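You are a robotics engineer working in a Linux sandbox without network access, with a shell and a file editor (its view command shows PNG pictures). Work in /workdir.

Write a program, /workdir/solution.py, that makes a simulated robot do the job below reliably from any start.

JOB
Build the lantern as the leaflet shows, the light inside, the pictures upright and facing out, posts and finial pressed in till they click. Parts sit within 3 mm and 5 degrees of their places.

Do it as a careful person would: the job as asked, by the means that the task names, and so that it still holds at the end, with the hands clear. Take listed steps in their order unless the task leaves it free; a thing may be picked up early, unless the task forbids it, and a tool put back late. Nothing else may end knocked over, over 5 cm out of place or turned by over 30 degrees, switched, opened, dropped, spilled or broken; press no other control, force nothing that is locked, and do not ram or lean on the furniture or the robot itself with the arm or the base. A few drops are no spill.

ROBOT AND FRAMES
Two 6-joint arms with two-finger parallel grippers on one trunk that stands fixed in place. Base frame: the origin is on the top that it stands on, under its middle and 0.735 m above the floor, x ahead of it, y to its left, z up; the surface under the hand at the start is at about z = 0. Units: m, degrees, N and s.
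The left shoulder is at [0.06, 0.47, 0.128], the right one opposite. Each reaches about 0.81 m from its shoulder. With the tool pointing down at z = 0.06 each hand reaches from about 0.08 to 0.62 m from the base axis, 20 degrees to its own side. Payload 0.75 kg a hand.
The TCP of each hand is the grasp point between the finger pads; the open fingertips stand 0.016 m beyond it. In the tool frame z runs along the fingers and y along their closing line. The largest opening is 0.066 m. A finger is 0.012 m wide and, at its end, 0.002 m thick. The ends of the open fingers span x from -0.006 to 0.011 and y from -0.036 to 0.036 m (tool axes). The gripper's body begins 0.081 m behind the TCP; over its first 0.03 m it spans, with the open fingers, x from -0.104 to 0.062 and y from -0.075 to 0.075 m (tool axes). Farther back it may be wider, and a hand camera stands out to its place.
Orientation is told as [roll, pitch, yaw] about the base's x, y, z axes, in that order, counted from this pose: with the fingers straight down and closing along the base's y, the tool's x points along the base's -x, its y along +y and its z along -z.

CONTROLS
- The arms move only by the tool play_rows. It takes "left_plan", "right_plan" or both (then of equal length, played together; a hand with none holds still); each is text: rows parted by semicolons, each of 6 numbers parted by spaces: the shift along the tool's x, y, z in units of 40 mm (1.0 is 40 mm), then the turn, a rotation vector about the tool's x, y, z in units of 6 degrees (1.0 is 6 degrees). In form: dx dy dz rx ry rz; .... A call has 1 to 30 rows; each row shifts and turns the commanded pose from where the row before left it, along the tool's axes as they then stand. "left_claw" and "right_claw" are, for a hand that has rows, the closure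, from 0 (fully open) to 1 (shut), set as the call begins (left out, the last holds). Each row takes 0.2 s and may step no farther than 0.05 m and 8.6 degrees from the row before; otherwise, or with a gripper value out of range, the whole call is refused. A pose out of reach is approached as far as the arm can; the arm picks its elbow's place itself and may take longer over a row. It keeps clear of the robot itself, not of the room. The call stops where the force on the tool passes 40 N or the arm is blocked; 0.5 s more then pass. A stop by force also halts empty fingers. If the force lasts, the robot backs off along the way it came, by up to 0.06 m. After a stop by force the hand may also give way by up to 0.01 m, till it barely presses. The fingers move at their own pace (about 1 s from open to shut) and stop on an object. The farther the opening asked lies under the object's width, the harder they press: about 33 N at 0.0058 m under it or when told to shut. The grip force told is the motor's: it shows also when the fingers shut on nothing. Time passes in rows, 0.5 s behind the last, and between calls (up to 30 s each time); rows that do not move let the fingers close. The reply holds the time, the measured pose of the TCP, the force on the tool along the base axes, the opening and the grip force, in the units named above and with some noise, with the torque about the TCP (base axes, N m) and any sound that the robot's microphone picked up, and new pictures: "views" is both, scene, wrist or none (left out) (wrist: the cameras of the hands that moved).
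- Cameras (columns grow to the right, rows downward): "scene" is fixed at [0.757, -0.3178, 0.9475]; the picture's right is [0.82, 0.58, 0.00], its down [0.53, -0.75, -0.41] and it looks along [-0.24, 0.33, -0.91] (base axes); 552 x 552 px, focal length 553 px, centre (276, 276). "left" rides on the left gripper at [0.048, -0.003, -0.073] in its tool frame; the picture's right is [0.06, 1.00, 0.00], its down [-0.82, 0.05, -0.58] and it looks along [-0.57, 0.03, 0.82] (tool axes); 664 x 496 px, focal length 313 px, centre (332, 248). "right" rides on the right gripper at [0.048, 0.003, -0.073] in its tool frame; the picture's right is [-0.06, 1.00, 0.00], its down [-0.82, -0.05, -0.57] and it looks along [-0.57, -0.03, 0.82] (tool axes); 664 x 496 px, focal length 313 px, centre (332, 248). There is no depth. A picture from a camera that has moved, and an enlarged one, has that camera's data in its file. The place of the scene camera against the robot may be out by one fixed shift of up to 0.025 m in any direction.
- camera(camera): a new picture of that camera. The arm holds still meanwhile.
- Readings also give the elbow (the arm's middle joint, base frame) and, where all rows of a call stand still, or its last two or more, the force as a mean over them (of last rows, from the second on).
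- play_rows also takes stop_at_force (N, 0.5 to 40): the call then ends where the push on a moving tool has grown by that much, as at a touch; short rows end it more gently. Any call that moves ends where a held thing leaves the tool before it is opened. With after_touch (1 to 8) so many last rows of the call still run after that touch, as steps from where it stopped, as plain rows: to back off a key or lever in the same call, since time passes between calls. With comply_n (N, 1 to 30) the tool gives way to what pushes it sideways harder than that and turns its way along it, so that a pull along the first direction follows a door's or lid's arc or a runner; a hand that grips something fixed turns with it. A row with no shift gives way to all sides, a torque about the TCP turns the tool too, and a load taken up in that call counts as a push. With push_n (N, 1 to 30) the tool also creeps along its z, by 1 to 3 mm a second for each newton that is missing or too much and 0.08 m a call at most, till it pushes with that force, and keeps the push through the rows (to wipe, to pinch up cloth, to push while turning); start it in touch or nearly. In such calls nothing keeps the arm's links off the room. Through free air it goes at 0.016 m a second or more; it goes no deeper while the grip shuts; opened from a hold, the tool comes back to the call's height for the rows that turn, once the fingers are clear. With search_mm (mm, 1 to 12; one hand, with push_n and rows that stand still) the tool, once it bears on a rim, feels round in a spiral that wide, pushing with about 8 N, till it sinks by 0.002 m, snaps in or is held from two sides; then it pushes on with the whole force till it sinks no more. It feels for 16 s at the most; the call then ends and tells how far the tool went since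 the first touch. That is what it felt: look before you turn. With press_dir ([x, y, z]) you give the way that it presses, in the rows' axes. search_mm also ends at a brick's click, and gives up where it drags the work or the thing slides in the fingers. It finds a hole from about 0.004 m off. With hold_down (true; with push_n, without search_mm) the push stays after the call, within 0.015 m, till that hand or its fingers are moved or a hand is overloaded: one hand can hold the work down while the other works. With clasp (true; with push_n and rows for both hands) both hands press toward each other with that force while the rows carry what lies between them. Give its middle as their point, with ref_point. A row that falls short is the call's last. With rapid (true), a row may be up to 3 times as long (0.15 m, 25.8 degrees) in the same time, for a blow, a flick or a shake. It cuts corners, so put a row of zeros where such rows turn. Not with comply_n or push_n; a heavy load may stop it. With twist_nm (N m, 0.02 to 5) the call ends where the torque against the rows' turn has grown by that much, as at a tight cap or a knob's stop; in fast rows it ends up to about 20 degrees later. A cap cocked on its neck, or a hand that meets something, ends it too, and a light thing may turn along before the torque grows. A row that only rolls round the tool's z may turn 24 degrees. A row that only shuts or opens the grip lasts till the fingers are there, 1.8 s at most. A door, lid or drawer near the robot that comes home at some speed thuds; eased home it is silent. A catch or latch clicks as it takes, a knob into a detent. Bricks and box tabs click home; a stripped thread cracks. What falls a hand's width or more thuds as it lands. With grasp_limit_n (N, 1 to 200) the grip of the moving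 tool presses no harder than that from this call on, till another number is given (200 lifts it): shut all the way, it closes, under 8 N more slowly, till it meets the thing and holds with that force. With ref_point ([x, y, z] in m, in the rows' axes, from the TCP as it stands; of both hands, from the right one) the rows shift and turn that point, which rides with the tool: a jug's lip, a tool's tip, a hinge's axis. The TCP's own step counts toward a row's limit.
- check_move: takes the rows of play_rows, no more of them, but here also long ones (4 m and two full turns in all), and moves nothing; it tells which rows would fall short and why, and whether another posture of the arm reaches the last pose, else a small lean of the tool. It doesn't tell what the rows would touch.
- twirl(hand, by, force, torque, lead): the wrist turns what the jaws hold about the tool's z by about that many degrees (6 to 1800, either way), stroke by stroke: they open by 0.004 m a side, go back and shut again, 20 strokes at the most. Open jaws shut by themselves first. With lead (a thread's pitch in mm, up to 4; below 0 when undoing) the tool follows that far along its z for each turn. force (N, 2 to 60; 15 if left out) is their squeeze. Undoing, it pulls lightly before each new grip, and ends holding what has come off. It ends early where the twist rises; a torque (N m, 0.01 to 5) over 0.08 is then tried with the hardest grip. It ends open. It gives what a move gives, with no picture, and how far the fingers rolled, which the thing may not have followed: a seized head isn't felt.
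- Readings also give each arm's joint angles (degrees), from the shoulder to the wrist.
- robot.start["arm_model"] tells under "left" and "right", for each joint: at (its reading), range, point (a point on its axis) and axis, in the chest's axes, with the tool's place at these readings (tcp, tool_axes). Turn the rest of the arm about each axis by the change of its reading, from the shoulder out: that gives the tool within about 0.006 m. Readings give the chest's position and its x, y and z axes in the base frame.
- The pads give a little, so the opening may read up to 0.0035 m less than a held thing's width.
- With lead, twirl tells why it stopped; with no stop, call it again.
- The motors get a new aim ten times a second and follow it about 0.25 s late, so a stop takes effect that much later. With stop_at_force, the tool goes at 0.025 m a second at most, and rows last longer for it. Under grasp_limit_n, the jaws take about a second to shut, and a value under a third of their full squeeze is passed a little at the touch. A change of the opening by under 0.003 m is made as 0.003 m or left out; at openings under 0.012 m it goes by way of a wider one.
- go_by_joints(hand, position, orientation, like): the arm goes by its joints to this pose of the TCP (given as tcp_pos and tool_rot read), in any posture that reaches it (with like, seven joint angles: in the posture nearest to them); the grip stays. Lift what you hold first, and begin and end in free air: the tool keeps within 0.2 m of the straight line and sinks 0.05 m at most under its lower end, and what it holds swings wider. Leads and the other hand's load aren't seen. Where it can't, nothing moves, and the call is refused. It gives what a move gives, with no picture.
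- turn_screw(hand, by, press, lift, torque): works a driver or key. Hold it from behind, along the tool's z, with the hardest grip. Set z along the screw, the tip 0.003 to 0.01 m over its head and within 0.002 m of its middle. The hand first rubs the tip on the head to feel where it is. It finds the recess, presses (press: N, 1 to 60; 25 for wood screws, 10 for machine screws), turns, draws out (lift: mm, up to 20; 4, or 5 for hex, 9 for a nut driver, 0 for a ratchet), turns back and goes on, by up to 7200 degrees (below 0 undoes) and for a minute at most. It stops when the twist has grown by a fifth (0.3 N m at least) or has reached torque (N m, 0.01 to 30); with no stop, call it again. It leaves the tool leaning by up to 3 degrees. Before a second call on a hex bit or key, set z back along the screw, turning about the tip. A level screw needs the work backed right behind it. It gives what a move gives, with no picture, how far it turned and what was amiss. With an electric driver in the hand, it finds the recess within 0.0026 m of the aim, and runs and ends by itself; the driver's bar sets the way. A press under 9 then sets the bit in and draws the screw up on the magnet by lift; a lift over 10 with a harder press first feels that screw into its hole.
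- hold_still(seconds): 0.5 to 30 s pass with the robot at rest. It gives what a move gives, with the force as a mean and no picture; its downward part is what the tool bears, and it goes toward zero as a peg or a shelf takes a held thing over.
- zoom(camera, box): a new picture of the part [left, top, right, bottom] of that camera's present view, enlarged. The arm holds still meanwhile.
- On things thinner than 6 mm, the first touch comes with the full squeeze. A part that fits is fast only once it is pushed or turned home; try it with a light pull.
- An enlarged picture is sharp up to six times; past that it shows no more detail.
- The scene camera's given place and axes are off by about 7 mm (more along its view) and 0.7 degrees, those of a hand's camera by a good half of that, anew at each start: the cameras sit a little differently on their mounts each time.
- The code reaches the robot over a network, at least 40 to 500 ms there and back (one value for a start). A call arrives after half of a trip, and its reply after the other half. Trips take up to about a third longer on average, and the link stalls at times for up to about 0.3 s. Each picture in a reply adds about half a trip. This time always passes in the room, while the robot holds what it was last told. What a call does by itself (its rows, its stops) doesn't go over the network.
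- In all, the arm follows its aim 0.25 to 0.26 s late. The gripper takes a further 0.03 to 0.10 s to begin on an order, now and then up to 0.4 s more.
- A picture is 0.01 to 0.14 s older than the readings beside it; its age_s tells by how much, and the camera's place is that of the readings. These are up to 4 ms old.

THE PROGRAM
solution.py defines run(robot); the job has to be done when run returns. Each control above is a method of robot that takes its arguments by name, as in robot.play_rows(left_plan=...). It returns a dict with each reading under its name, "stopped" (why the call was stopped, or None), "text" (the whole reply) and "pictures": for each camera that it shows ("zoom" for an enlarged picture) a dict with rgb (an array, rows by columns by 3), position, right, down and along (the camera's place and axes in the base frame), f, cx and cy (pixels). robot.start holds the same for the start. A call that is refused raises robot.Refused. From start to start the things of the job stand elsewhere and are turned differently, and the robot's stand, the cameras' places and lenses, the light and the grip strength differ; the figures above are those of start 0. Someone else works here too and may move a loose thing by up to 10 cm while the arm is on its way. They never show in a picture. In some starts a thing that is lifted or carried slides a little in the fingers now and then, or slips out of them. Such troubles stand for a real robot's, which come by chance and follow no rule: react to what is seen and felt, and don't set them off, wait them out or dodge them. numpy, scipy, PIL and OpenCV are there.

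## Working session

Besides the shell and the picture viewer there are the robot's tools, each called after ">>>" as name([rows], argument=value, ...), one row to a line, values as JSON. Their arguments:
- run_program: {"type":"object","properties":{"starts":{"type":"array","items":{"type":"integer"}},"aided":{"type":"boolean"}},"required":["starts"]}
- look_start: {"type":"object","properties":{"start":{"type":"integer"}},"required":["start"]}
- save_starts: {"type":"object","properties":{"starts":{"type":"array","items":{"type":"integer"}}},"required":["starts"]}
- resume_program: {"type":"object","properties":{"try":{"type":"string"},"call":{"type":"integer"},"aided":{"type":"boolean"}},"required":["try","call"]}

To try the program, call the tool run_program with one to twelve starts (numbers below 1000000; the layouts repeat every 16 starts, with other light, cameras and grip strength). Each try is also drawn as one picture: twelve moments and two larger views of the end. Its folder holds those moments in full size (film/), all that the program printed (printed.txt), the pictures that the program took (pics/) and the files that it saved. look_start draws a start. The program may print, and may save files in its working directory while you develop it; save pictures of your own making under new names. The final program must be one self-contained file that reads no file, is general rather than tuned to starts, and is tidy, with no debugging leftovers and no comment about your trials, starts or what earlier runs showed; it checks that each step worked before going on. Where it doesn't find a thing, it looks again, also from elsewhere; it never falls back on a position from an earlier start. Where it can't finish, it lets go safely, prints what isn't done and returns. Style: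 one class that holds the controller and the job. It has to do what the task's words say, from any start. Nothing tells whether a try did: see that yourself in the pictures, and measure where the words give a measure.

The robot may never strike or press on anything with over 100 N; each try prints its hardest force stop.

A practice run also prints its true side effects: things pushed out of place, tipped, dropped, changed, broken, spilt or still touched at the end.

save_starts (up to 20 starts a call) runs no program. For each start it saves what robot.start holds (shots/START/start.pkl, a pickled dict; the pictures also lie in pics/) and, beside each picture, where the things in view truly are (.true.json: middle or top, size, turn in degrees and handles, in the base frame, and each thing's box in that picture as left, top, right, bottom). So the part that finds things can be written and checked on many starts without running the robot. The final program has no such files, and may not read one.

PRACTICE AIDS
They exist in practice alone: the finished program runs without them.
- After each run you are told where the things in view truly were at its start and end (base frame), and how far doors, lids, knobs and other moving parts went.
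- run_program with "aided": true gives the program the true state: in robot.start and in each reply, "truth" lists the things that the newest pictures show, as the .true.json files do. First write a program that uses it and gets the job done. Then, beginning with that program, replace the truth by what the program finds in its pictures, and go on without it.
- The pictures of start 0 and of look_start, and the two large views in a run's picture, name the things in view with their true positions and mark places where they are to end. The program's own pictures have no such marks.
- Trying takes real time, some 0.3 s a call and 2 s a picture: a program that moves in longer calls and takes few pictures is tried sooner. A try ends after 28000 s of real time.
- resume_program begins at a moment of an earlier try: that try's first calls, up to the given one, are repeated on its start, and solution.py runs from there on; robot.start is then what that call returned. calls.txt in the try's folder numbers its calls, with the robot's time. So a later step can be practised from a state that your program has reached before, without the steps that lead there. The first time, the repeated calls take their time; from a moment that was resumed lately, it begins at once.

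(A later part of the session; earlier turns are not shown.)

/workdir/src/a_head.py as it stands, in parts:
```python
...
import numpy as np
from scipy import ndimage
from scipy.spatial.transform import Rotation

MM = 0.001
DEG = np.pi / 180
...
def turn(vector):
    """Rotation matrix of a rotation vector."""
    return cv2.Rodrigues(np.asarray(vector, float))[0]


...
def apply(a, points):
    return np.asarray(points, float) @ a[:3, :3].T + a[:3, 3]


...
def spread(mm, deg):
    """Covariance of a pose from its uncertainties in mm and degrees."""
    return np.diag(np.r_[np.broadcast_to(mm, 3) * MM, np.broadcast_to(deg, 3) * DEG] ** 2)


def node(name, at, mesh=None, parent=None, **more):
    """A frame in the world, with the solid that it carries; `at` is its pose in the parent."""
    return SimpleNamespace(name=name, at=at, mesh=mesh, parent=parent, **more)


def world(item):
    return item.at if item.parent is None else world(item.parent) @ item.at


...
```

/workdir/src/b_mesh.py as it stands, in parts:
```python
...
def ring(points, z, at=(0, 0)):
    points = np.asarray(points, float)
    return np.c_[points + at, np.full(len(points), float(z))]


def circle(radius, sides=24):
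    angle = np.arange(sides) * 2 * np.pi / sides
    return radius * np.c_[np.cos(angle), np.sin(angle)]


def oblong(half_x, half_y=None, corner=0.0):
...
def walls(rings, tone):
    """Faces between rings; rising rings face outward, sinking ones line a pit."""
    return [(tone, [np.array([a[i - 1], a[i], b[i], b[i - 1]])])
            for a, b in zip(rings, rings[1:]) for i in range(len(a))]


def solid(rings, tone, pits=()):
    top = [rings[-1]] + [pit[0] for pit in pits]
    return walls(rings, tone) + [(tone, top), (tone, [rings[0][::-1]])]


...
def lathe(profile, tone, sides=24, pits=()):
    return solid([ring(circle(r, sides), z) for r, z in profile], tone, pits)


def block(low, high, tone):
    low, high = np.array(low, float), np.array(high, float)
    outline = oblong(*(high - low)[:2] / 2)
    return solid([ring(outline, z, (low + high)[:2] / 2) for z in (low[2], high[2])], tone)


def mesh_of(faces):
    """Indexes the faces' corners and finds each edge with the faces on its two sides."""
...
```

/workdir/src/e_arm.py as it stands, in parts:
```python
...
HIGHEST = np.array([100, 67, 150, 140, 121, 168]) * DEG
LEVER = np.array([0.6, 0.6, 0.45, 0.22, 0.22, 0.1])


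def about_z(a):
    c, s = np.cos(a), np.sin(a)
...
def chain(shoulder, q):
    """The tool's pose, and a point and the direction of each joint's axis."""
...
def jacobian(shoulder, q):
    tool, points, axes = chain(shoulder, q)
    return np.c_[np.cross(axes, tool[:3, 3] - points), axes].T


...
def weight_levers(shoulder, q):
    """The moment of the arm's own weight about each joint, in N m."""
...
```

```bash
cd /workdir && cp src/c_parts.py c_parts_dev.py && cat > src/c_parts.py <<'E'


# ---------------------------------------------------------------- the kit (mm)

PITCH, POST_BODY, PANEL_SIZE, ROOF_TOP = 38.0, 80.0, (3.1, 67.2, 79.0), 37.3
CORNERS = oblong(PITCH)


def kind(faces, boxes, **more):
    """A solid to look for, with boxes (low, high, corner radius) to keep clear of."""
    boxes = np.array([np.r_[np.add(low, high) / 2, np.subtract(high, low) / 2, corner] for low, high, corner in boxes])
    return dict(mesh=mesh_of(faces), boxes=boxes.reshape(-1, 7) * MM, **more)


def column(half, low, high, corner=0.0):
    return (-half, -half, low), (half, half, high), corner


def board_kind():
    wood = solid([ring(oblong(149.8, 299.5), z) for z in (-11, -3.5)], WOOD)
    return kind(wood + [(BOARD, [ring(oblong(146.5, 297), 0)])], [((-150, -300, -11), (150, 300, 0), 0)])


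def base_kind():
    sockets = [[ring(oblong(h), z, at) for h, z in ((5.38, 0), (4.17, -1.6), (4.17, -11))] for at in CORNERS]
    recess = [ring(circle(r, 32), z) for r, z in ((24, 0), (22.5, -1.3), (22.5, -10))]
    body = [ring(oblong(h, corner=c), z) for h, c, z in ((52, 6, -18), (52, 6, -10.01), (50, 4, -10), (50, 4, 0))]
    faces = solid(body, GREEN, sockets + [recess]) + pit(recess, GREEN)
    return kind(faces + [face for socket in sockets for face in pit(socket, HOLE)], [column(52, -18, 0, 6)])


def post_kind():
    def section(half):
        side = np.array([(8, -half), (4, -half), (4, half), (8, half), (8, 8)])
        return np.vstack([side @ turn(Z * k * np.pi / 2)[:2, :2].T for k in range(4)])

    body = solid([ring(section(h), z) for h, z in ((1.85, 0), (1.85, POST_BODY - 3.1), (3.35, POST_BODY))], GREEN)
    pin = lathe([(3.1, POST_BODY), (3.1, POST_BODY + 5), (1.5, POST_BODY + 7)], GREEN, 16)
    tenon = solid([ring(oblong(h), z) for h, z in ((2.8, -9), (4, -7.5), (4, 0))], GREEN)
    return kind(body + pin + tenon, [column(8, 0, POST_BODY), column(3.5, -9, POST_BODY + 7)])


def roof_kind():
    holes = [[ring(circle(3.6, 12), z, at) for z in (5, 0)] for at in CORNERS]
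    plate = solid([ring(oblong(52, corner=6), z) for z in (0, 5)], GREEN, holes)
    cap = solid([ring(oblong(31), 5), ring(oblong(14), 22)], GREEN)
    bore = [ring(circle(r, 16), ROOF_TOP - depth) for r, depth in ((5, 0), (4.1, 1.3), (4.1, 11))]
    neck = lathe([(12, 22), (12, ROOF_TOP)], GREEN, pits=[bore])
    faces = plate + cap + neck + pit(bore, HOLE) + [face for hole in holes for face in walls(hole, HOLE)]
    return kind(faces, [column(52, 0, 5, 6), column(27, 5, 12), column(21, 12, 17), column(15, 17, 22),
                        column(12, 22, ROOF_TOP, 12)])


def puck_kind():
    faces = lathe([(22, 0), (22, 22.4)], WHITE, 32) + lathe([(9.1, 22.4), (7.8, 28), (4.6, 32)], GOLD, 16)
    return kind(faces, [column(22, 0, 22.4, 22), column(9, 22.4, 34, 9)])


def finial_kind():
    profile = [(2.6, -9), (3.9, -7.5), (3.9, 0), (9, 0), (9, 10), (7, 13), (4, 13.2), (6.7, 15.6),
               (7.8, 19.6), (6, 24.6), (1, 27)]
    return kind(lathe(profile, GOLD, 16), [column(4, -9, 0, 4), column(9, 0, 13, 9), column(7.5, 13, 26, 7.5)])


def block_kind(size, tone, corner=0.0):
    x, y, z = size
    return kind(solid([ring(oblong(x / 2, y / 2, corner), level) for level in (0, z)], tone),
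                [((-x / 2, -y / 2, 0), (x / 2, y / 2, z), corner)])


KINDS = dict(board=board_kind(), base=base_kind(), post=post_kind(), roof=roof_kind(), puck=puck_kind(),
             finial=finial_kind(), panel=block_kind(PANEL_SIZE, WHITE), holder=block_kind((24, 24, 11), GREY, 2),
             rack=block_kind((10.2, 75, 14), BLACK), leaflet=block_kind((60, 520, 335), OTHER))

# Places on the board, from the middle of its top.
POST_HOLDERS = [(x, y) for y in (-125, -195) for x in (7, 85)]
PANEL_RACKS = [(x, y) for y in (128.1, 230.3) for x in (0, 85)]
FINIAL_HOLDER = (-95, 130)
BOARD_TOP = 11 * MM


def thing(name, at, parent=None, tracked=True):
    return node(name, at, parent=parent, tracked=tracked, masks=True, cov=spread(0.3, 0.3), **KINDS[name])


# ---------------------------------------------------------------- the gripper (mm, tool frame)

PINCH = np.array([3.5, 0, 12]) * MM
WIDEST = 0.066


def finger_section(back):
    """Low x, high x, inner y and outer y of a finger that far back from its tip."""
    bulge = np.interp(back, (28, 42, 65), (0, 13, 10))
    return -1.35 - 0.372 * min(back, 68), 8.65 + 0.198 * min(back, 68) + bulge, min(0.104 * back, 7), min(1.1 + 0.446 * back, 27)


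def finger_mesh(side, backs):
    rings = []
    for back in backs:
        x0, x1, y0, y1 = finger_section(back)
        rings.append(ring([(x1, y1 * side), (x0, y1 * side), (x0, y0 * side), (x1, y0 * side)][::side], 16 - back))
    return mesh_of(solid(rings, BLACK))


def finger_balls():
    balls = []
    for back in (1, 4, 8, 13, 19, 26, 34, 43, 53, 64, 77, 90):
        x0, x1, y0, y1 = finger_section(back)
        radius = (y1 - y0) / 2 + 0.3
        balls += [(x, (y0 + y1) / 2, 16 - back, radius) for x in np.linspace(x0 + radius, x1 - radius, 3)]
    return np.array(balls) * MM


FINGER_BALLS = finger_balls()
PALM_BALLS = MM * np.array([(x, y, -100, 23) for x in (-8, 12) for y in (-54, -27, 0, 27, 54)] + [
    (50, 0, -80, 17), (-80, -10, -118, 30), (-80, 10, -118, 30), (-48, 0, -122, 24),
    (0, 0, -135, 35), (0, 0, -170, 33), (0, 0, -200, 42)])
PALM = mesh_of(block((-28, -75, -118), (30, 75, -81), BLACK) + block((-104, -24, -142), (-45, 24, -95), BLACK)
               + block((-45, -25, -225), (28, 25, -118), BLACK))
LENS = mesh_of(block((38, -12, -92), (62, 12, -68), BLACK))
FOREARM = mesh_of(block((-30, -30, -20), (30, 30, 300), BLACK))


def hand_balls(gap):
    """Balls (x, y, z, radius) that fill the gripper."""
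    finger = FINGER_BALLS + (0, gap / 2, 0, 0)
    return np.vstack([finger, finger * (1, -1, 1, 1), PALM_BALLS])


def part_balls(part):
    """Points on the edges of a part's boxes, as balls without a radius."""
    points = []
    for box in part.boxes:
        half = box[3:6] - 0.3 * box[6] * (X + Y)
        steps = [np.linspace(-h, h, 2 + int(h / 0.012)) for h in half]
        points += [(*(box[:3] + p), 0) for p in itertools.product(*steps) if np.isclose(np.abs(p), half).sum() > 1]
    return np.array(points)


def placed(at, balls):
    return np.c_[apply(at, balls[:, :3]), balls[:, 3]]


def boxes_of(things):
    """The things' boxes in the world: axes, middles, half sizes and corner radii."""
    rows = [(world(t)[:3, :3], apply(world(t), box[:3]), box[3:6], box[6]) for t in things for box in t.boxes]
    return [np.array(v) for v in zip(*rows)]


def gaps(balls, boxes):
    """How far each ball is from the nearest box or the table."""
    axes, middles, halves, corners = boxes
    local = balls[:, :3] @ np.hstack(axes) - np.einsum("bi,bij->bj", middles, axes).ravel()
    beyond = np.abs(local.reshape(len(balls), -1, 3)) - halves
    x, y, z = beyond[..., 0] + corners, beyond[..., 1] + corners, beyond[..., 2]
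    flat = np.hypot(np.maximum(x, 0), np.maximum(y, 0)) + np.minimum(np.maximum(x, y), 0) - corners
    apart = np.hypot(np.maximum(flat, 0), np.maximum(z, 0)) + np.minimum(np.maximum(flat, z), 0)
    return np.minimum(apart.min(axis=1), balls[:, 2]) - balls[:, 3]


def gap_between(a, b):
    return (cdist(a[:, :3], b[:, :3]) - a[:, 3:] - b[:, 3]).min()
E
python3 - <<'E'
s=open('/workdir/src/a_head.py').read()
s=s.replace("from scipy import ndimage\n","from scipy import ndimage\nfrom scipy.spatial.distance import cdist\n")
open('/workdir/src/a_head.py','w').write(s)
s=open('/workdir/src/e_arm.py').read()
s=s.replace('''LEVER = np.array([0.6, 0.6, 0.45, 0.22, 0.22, 0.1])
''','''LEVER = np.array([0.6, 0.6, 0.45, 0.22, 0.22, 0.1])
STIFFNESS = np.array([43, 265, 227, 78, 37, 10.4])
FRICTION = np.array([0.25, 0.7, 0.5, 0.15, 0.22, 0.4]) * DEG
''')
s+='''

def arm_balls(shoulder, q, balls):
    """The hand's balls and some along the two links, in the world."""
    tool, points, _ = chain(shoulder, q)
    shares = np.linspace(0, 1, 6)[1:, None]
    links = np.vstack([points[1] + shares * (points[2] - points[1]), points[2] + shares * (points[3] - points[2])])
    return np.vstack([placed(tool, balls), np.c_[links, np.full(len(links), 0.045)]])


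def span(a, b):
    """About how far the hand goes between two sets of joint angles."""
    return np.linalg.norm((b - a) * LEVER)


# ---------------------------------------------------------------- learning an arm's errors

def nearness(a, b, width):
    return np.exp(-0.5 * cdist(a * LEVER, b * LEVER, "sqeuclidean") / width ** 2)


def posture(shoulder, q):
    """The ways in which the true tool pose may differ from the read one: everywhere, nearby, by play."""
    rates = jacobian(shoulder, q)
    whole = np.eye(6)
    whole[:3, 3:] = np.cross(np.eye(3), chain(shoulder, q)[0][:3, 3] - shoulder).T
    return SimpleNamespace(
        q=q, everywhere=np.c_[whole @ np.sqrt(spread(6, 0.7)), rates * 1.5 * DEG, rates * weight_levers(shoulder, q) * 0.2 * DEG],
        nearby=np.c_[rates * 0.6 * DEG, np.sqrt(spread(1.5, 0.3))],
        play=rates @ rates.T * (0.1 * DEG) ** 2 + spread(0.3, 0.05))


def kinship(a, b):
    """Covariance between the reading errors at two lists of postures."""
    close = np.kron(nearness(np.array([p.q for p in a]), np.array([p.q for p in b]), 0.15), np.ones((6, 6)))
    return (np.vstack([p.everywhere for p in a]) @ np.vstack([p.everywhere for p in b]).T
            + np.vstack([p.nearby for p in a]) @ np.vstack([p.nearby for p in b]).T * close)


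def error_model(sights):
    """Regression over sights: (posture, error seen there, its covariance)."""
    postures = [s[0] for s in sights]
    cov = kinship(postures, postures)
    for k, (at, _, noise) in enumerate(sights):
        cov[6 * k:6 * k + 6, 6 * k:6 * k + 6] += at.play + noise
    weights = np.linalg.inv(cov)
    return SimpleNamespace(postures=postures, weights=weights, gains=weights @ np.concatenate([s[1] for s in sights]))


def reading_error(model, at):
    """The step from the read tool pose to the true one, and its covariance."""
    cov = kinship([at], [at]) + at.play
    if model is None:
        return np.zeros(6), cov
    kin = kinship([at], model.postures)
    return kin @ model.gains, cov - kin @ model.weights @ kin.T


def leads(shoulder, seen, qs, sides):
    """How far each joint's aim has to lead its angle, at rest after moving to these sides.

    seen holds earlier (angles, sides, leads); a side of 0 marks a joint that told nothing.
    """
    count = len(seen)
    angles = np.array([s[0] for s in seen] + list(qs))
    signs = np.array([s[1] for s in seen] + list(sides))
    sag = np.array([weight_levers(shoulder, q) for q in angles]) / STIFFNESS
    result = signs * FRICTION - sag
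    close = nearness(angles, angles[:count], 0.15) if count else None
    for j in range(6):
        use = np.flatnonzero(signs[:count, j])
        if len(use):
            side, load = signs[:, j], sag[:, j] / DEG
            terms = np.c_[0.3 + 0 * side, 0.4 * load, 0.25 * side, 0.2 * side * np.abs(load)]
            kin = terms @ terms[use].T + close[:, use] * (0.15 ** 2 + 0.08 ** 2 * np.outer(side, side[use]))
            missed = np.array([seen[k][2][j] for k in use]) - result[use, j]
            result[count:, j] += kin[count:] @ np.linalg.solve(kin[use] + 0.09 ** 2 * np.eye(len(use)), missed)
    return result[count:]
'''
open('/workdir/src/e_arm.py','w').write(s)
E
cat > solution.py <<'E'
import numpy as np, time, os
def run(robot):
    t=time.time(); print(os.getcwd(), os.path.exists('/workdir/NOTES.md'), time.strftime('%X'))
    S=robot.start
    r=robot.play_rows(left_plan='0 0 0 0 0 0',right_plan='0 0 0 0 0 0')
    for h in('left','right'): print(S[h+'_tcp_pos'],S[h+'_tool_rot'],r[h+'_tcp_pos'],r[h+'_tool_rot'])
    print(robot.check_move(left_plan='0 0 0 0 0 0;0 0 20 0 0 0')['text'])
    r=robot.go_by_joints(hand='right',position=[.36,-.45,.25],orientation=[0,0,0]); print(r['time_s'],r['right_tcp_pos'],r['right_tool_rot'],r['right_joint angles'],r['text'][:100])
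    for k in range(2):
        r=robot.play_rows(right_plan='0 0 0 0 0 0'); print(r['time_s'],r['right_tcp_pos'],r['right_tool_rot'])
    r=robot.go_by_joints(hand='right',position=[.36,-.45,.25],orientation=[0,0,0]); print(r['time_s'],r['right_tcp_pos'],r['right_tool_rot'],r['right_joint angles'],r['text'][:100])
    t=time.time()
    for k in range(5): r=robot.play_rows(right_plan=';'.join(['0 0 0 0 0 0']*30))
    print('150 rows',time.time()-t); t=time.time()
    for k in range(10): r=robot.play_rows(right_plan='0 0 0 0 0 0')
    print('10 calls',time.time()-t); t=time.time()
    for k in range(3): r=robot.camera(camera='right')
    print('3 pics',time.time()-t); t=time.time()
    for k in range(3): r=robot.zoom(camera='scene',box=[100,100,200,200])
    print('3 zooms',time.time()-t, time.strftime('%X'))
E
```

```text
(no output)
```

>>> run_program(starts=[2,3])

```text
start 2: the program ran to its end; ended at 50 s after 27 calls; force stops 0; side effects: none; picture: runs/011_start2/film.png
truly, at the start (base frame, m): light puck middle [0.638, -0.032, 0.023], turned -43.0 degrees; picture panel middle [0.557, 0.058, 0.051], turned 90.0 degrees; picture panel middle [0.557, 0.16, 0.051], turned 90.0 degrees; picture panel middle [0.472, 0.058, 0.051], turned 90.0 degrees; picture panel middle [0.472, 0.16, 0.051], turned 90.0 degrees; lantern roof middle [0.38, -0.265, 0.03], turned 90.0 degrees; corner post middle [0.555, -0.195, 0.061], turned 90.0 degrees; corner post middle [0.555, -0.265, 0.061], turned 90.0 degrees; corner post middle [0.477, -0.195, 0.061], turned 90.0 degrees; corner post middle [0.477, -0.265, 0.061], turned 90.0 degrees; finial middle [0.337, 0.089, 0.02], turned -74.0 degrees; leaflet middle [0.166, -0.08, 0.133], turned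 92.0 degrees; lantern base middle [0.47, -0.07, 0.02], turned 90.0 degrees; lantern kit board middle [0.47, -0.07, 0.013], turned 90.0 degrees
truly, at the end (base frame, m): light puck middle [0.638, -0.032, 0.023], turned -43.0 degrees; picture panel middle [0.557, 0.058, 0.051], turned 90.0 degrees; picture panel middle [0.557, 0.16, 0.051], turned 90.0 degrees; picture panel middle [0.472, 0.058, 0.051], turned 90.0 degrees; picture panel middle [0.472, 0.16, 0.051], turned 90.0 degrees; lantern roof middle [0.38, -0.265, 0.03], turned 90.0 degrees; corner post middle [0.555, -0.195, 0.061], turned 90.0 degrees; corner post middle [0.555, -0.265, 0.061], turned 90.0 degrees; corner post middle [0.477, -0.195, 0.061], turned 90.0 degrees; corner post middle [0.477, -0.265, 0.061], turned 90.0 degrees; finial middle [0.337, 0.089, 0.02], turned -74.0 degrees; leaflet middle [0.166, -0.08, 0.133], turned 92.0 degrees; lantern base middle [0.47, -0.07, 0.02], turned 90.0 degrees; lantern kit board middle [0.47, -0.07, 0.013], turned 90.0 degrees
/workdir/runs/011_start2 True 05:42:25
[0.3149, 0.1603, 0.2236] [0.8, 0.8, -0.2] [0.3149, 0.1607, 0.2236] [1.0, 0.8, -0.2]
[0.3196, -0.7238, 0.2147] [1.0, 1.2, -0.3] [0.3192, -0.7238, 0.2147] [1.0, 1.2, -0.4]
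left hand would fall short: row 2 (row 2: joint 2 at its end (1 is at the shoulder); short by 0.262 m and 0.0 degrees; no clear posture reaches the last pose from here)
2.9 [0.3614, -0.4519, 0.2441] [0.0, 1.1, 0.1] [3.4, -10.1, 0.0, 98.2, 0.0, 93.0, 3.3] time_s: 2.9
left_tcp_pos: [0.3149, 0.1606, 0.2238]
left_tool_rot: [1.0, 0.8, -0.2]
left_contact_forc
3.9 [0.3613, -0.4518, 0.2439] [0.0, 1.1, 0.0]
4.8 [0.3613, -0.4518, 0.2439] [0.0, 1.1, 0.0]
5.7 [0.3612, -0.4517, 0.2438] [0.0, 1.1, 0.0] [3.5, -10.1, 0.0, 98.3, 0.0, 93.0, 3.4] time_s: 5.7
left_tcp_pos: [0.3149, 0.1605, 0.2239]
left_tool_rot: [1.0, 0.8, -0.2]
left_contact_forc
150 rows 20.201852083206177
10 calls 6.12469220161438
3 pics 2.0729711055755615
3 zooms 1.8886339664459229 05:42:59

start 3: the program ran to its end; ended at 57 s after 27 calls; force stops 0; side effects: none; picture: runs/011_start3/film.png
truly, at the start (base frame, m): light puck middle [0.592, -0.068, 0.028], turned 162.0 degrees; picture panel middle [0.557, 0.058, 0.051], turned 90.0 degrees; picture panel middle [0.557, 0.16, 0.051], turned 90.0 degrees; picture panel middle [0.472, 0.058, 0.051], turned 90.0 degrees; picture panel middle [0.472, 0.16, 0.051], turned 90.0 degrees; lantern roof middle [0.498, -0.361, 0.03], turned -155.0 degrees; corner post middle [0.555, -0.195, 0.061], turned 90.0 degrees; corner post middle [0.555, -0.265, 0.061], turned 90.0 degrees; corner post middle [0.477, -0.195, 0.061], turned 90.0 degrees; corner post middle [0.477, -0.265, 0.061], turned 90.0 degrees; finial middle [0.393, 0.225, 0.02], turned 132.0 degrees; leaflet middle [0.174, -0.084, 0.133], turned 88.0 degrees; lantern base middle [0.47, -0.07, 0.02], turned 90.0 degrees; lantern kit board middle [0.47, -0.07, 0.013], turned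 90.0 degrees
truly, at the end (base frame, m): light puck middle [0.592, -0.068, 0.028], turned 162.0 degrees; picture panel middle [0.557, 0.058, 0.051], turned 90.0 degrees; picture panel middle [0.557, 0.16, 0.051], turned 90.0 degrees; picture panel middle [0.472, 0.058, 0.051], turned 90.0 degrees; picture panel middle [0.472, 0.16, 0.051], turned 90.0 degrees; lantern roof middle [0.498, -0.361, 0.03], turned -155.0 degrees; corner post middle [0.555, -0.195, 0.061], turned 90.0 degrees; corner post middle [0.555, -0.265, 0.061], turned 90.0 degrees; corner post middle [0.477, -0.195, 0.061], turned 90.0 degrees; corner post middle [0.477, -0.265, 0.061], turned 90.0 degrees; finial middle [0.393, 0.225, 0.02], turned 132.0 degrees; leaflet middle [0.174, -0.084, 0.133], turned 88.0 degrees; lantern base middle [0.47, -0.07, 0.02], turned 90.0 degrees; lantern kit board middle [0.47, -0.07, 0.013], turned 90.0 degrees
/workdir/runs/011_start3 True 05:42:25
[0.326, 0.137, 0.2578] [0.8, 0.8, -0.2] [0.3266, 0.1364, 0.2577] [0.7, 0.7, -0.2]
[0.327, -0.7162, 0.2148] [1.0, 1.2, -0.3] [0.3266, -0.7162, 0.2148] [1.1, 1.2, -0.3]
left hand would fall short: row 2 (row 2: joint 2 at its end (1 is at the shoulder); short by 0.236 m and 0.0 degrees; no clear posture reaches the last pose from here)
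3.5 [0.3623, -0.452, 0.2436] [0.0, 1.1, 0.1] [3.4, -10.0, 0.0, 98.1, 0.1, 93.0, 3.2] time_s: 3.5
left_tcp_pos: [0.3265, 0.1365, 0.2576]
left_tool_rot: [0.7, 0.7, -0.3]
left_contact_forc
4.6 [0.3621, -0.452, 0.2435] [0.0, 1.1, 0.1]
5.8 [0.362, -0.4519, 0.2434] [0.0, 1.1, 0.1]
7.0 [0.3618, -0.4519, 0.2434] [0.0, 1.2, 0.1] [3.4, -10.0, 0.0, 98.2, 0.1, 93.0, 3.3] time_s: 7.0
left_tcp_pos: [0.3265, 0.1365, 0.2576]
left_tool_rot: [0.8, 0.7, -0.3]
left_contact_forc
150 rows 19.271743774414062
10 calls 7.062526702880859
3 pics 2.7126026153564453
3 zooms 2.3512532711029053 05:43:01
```

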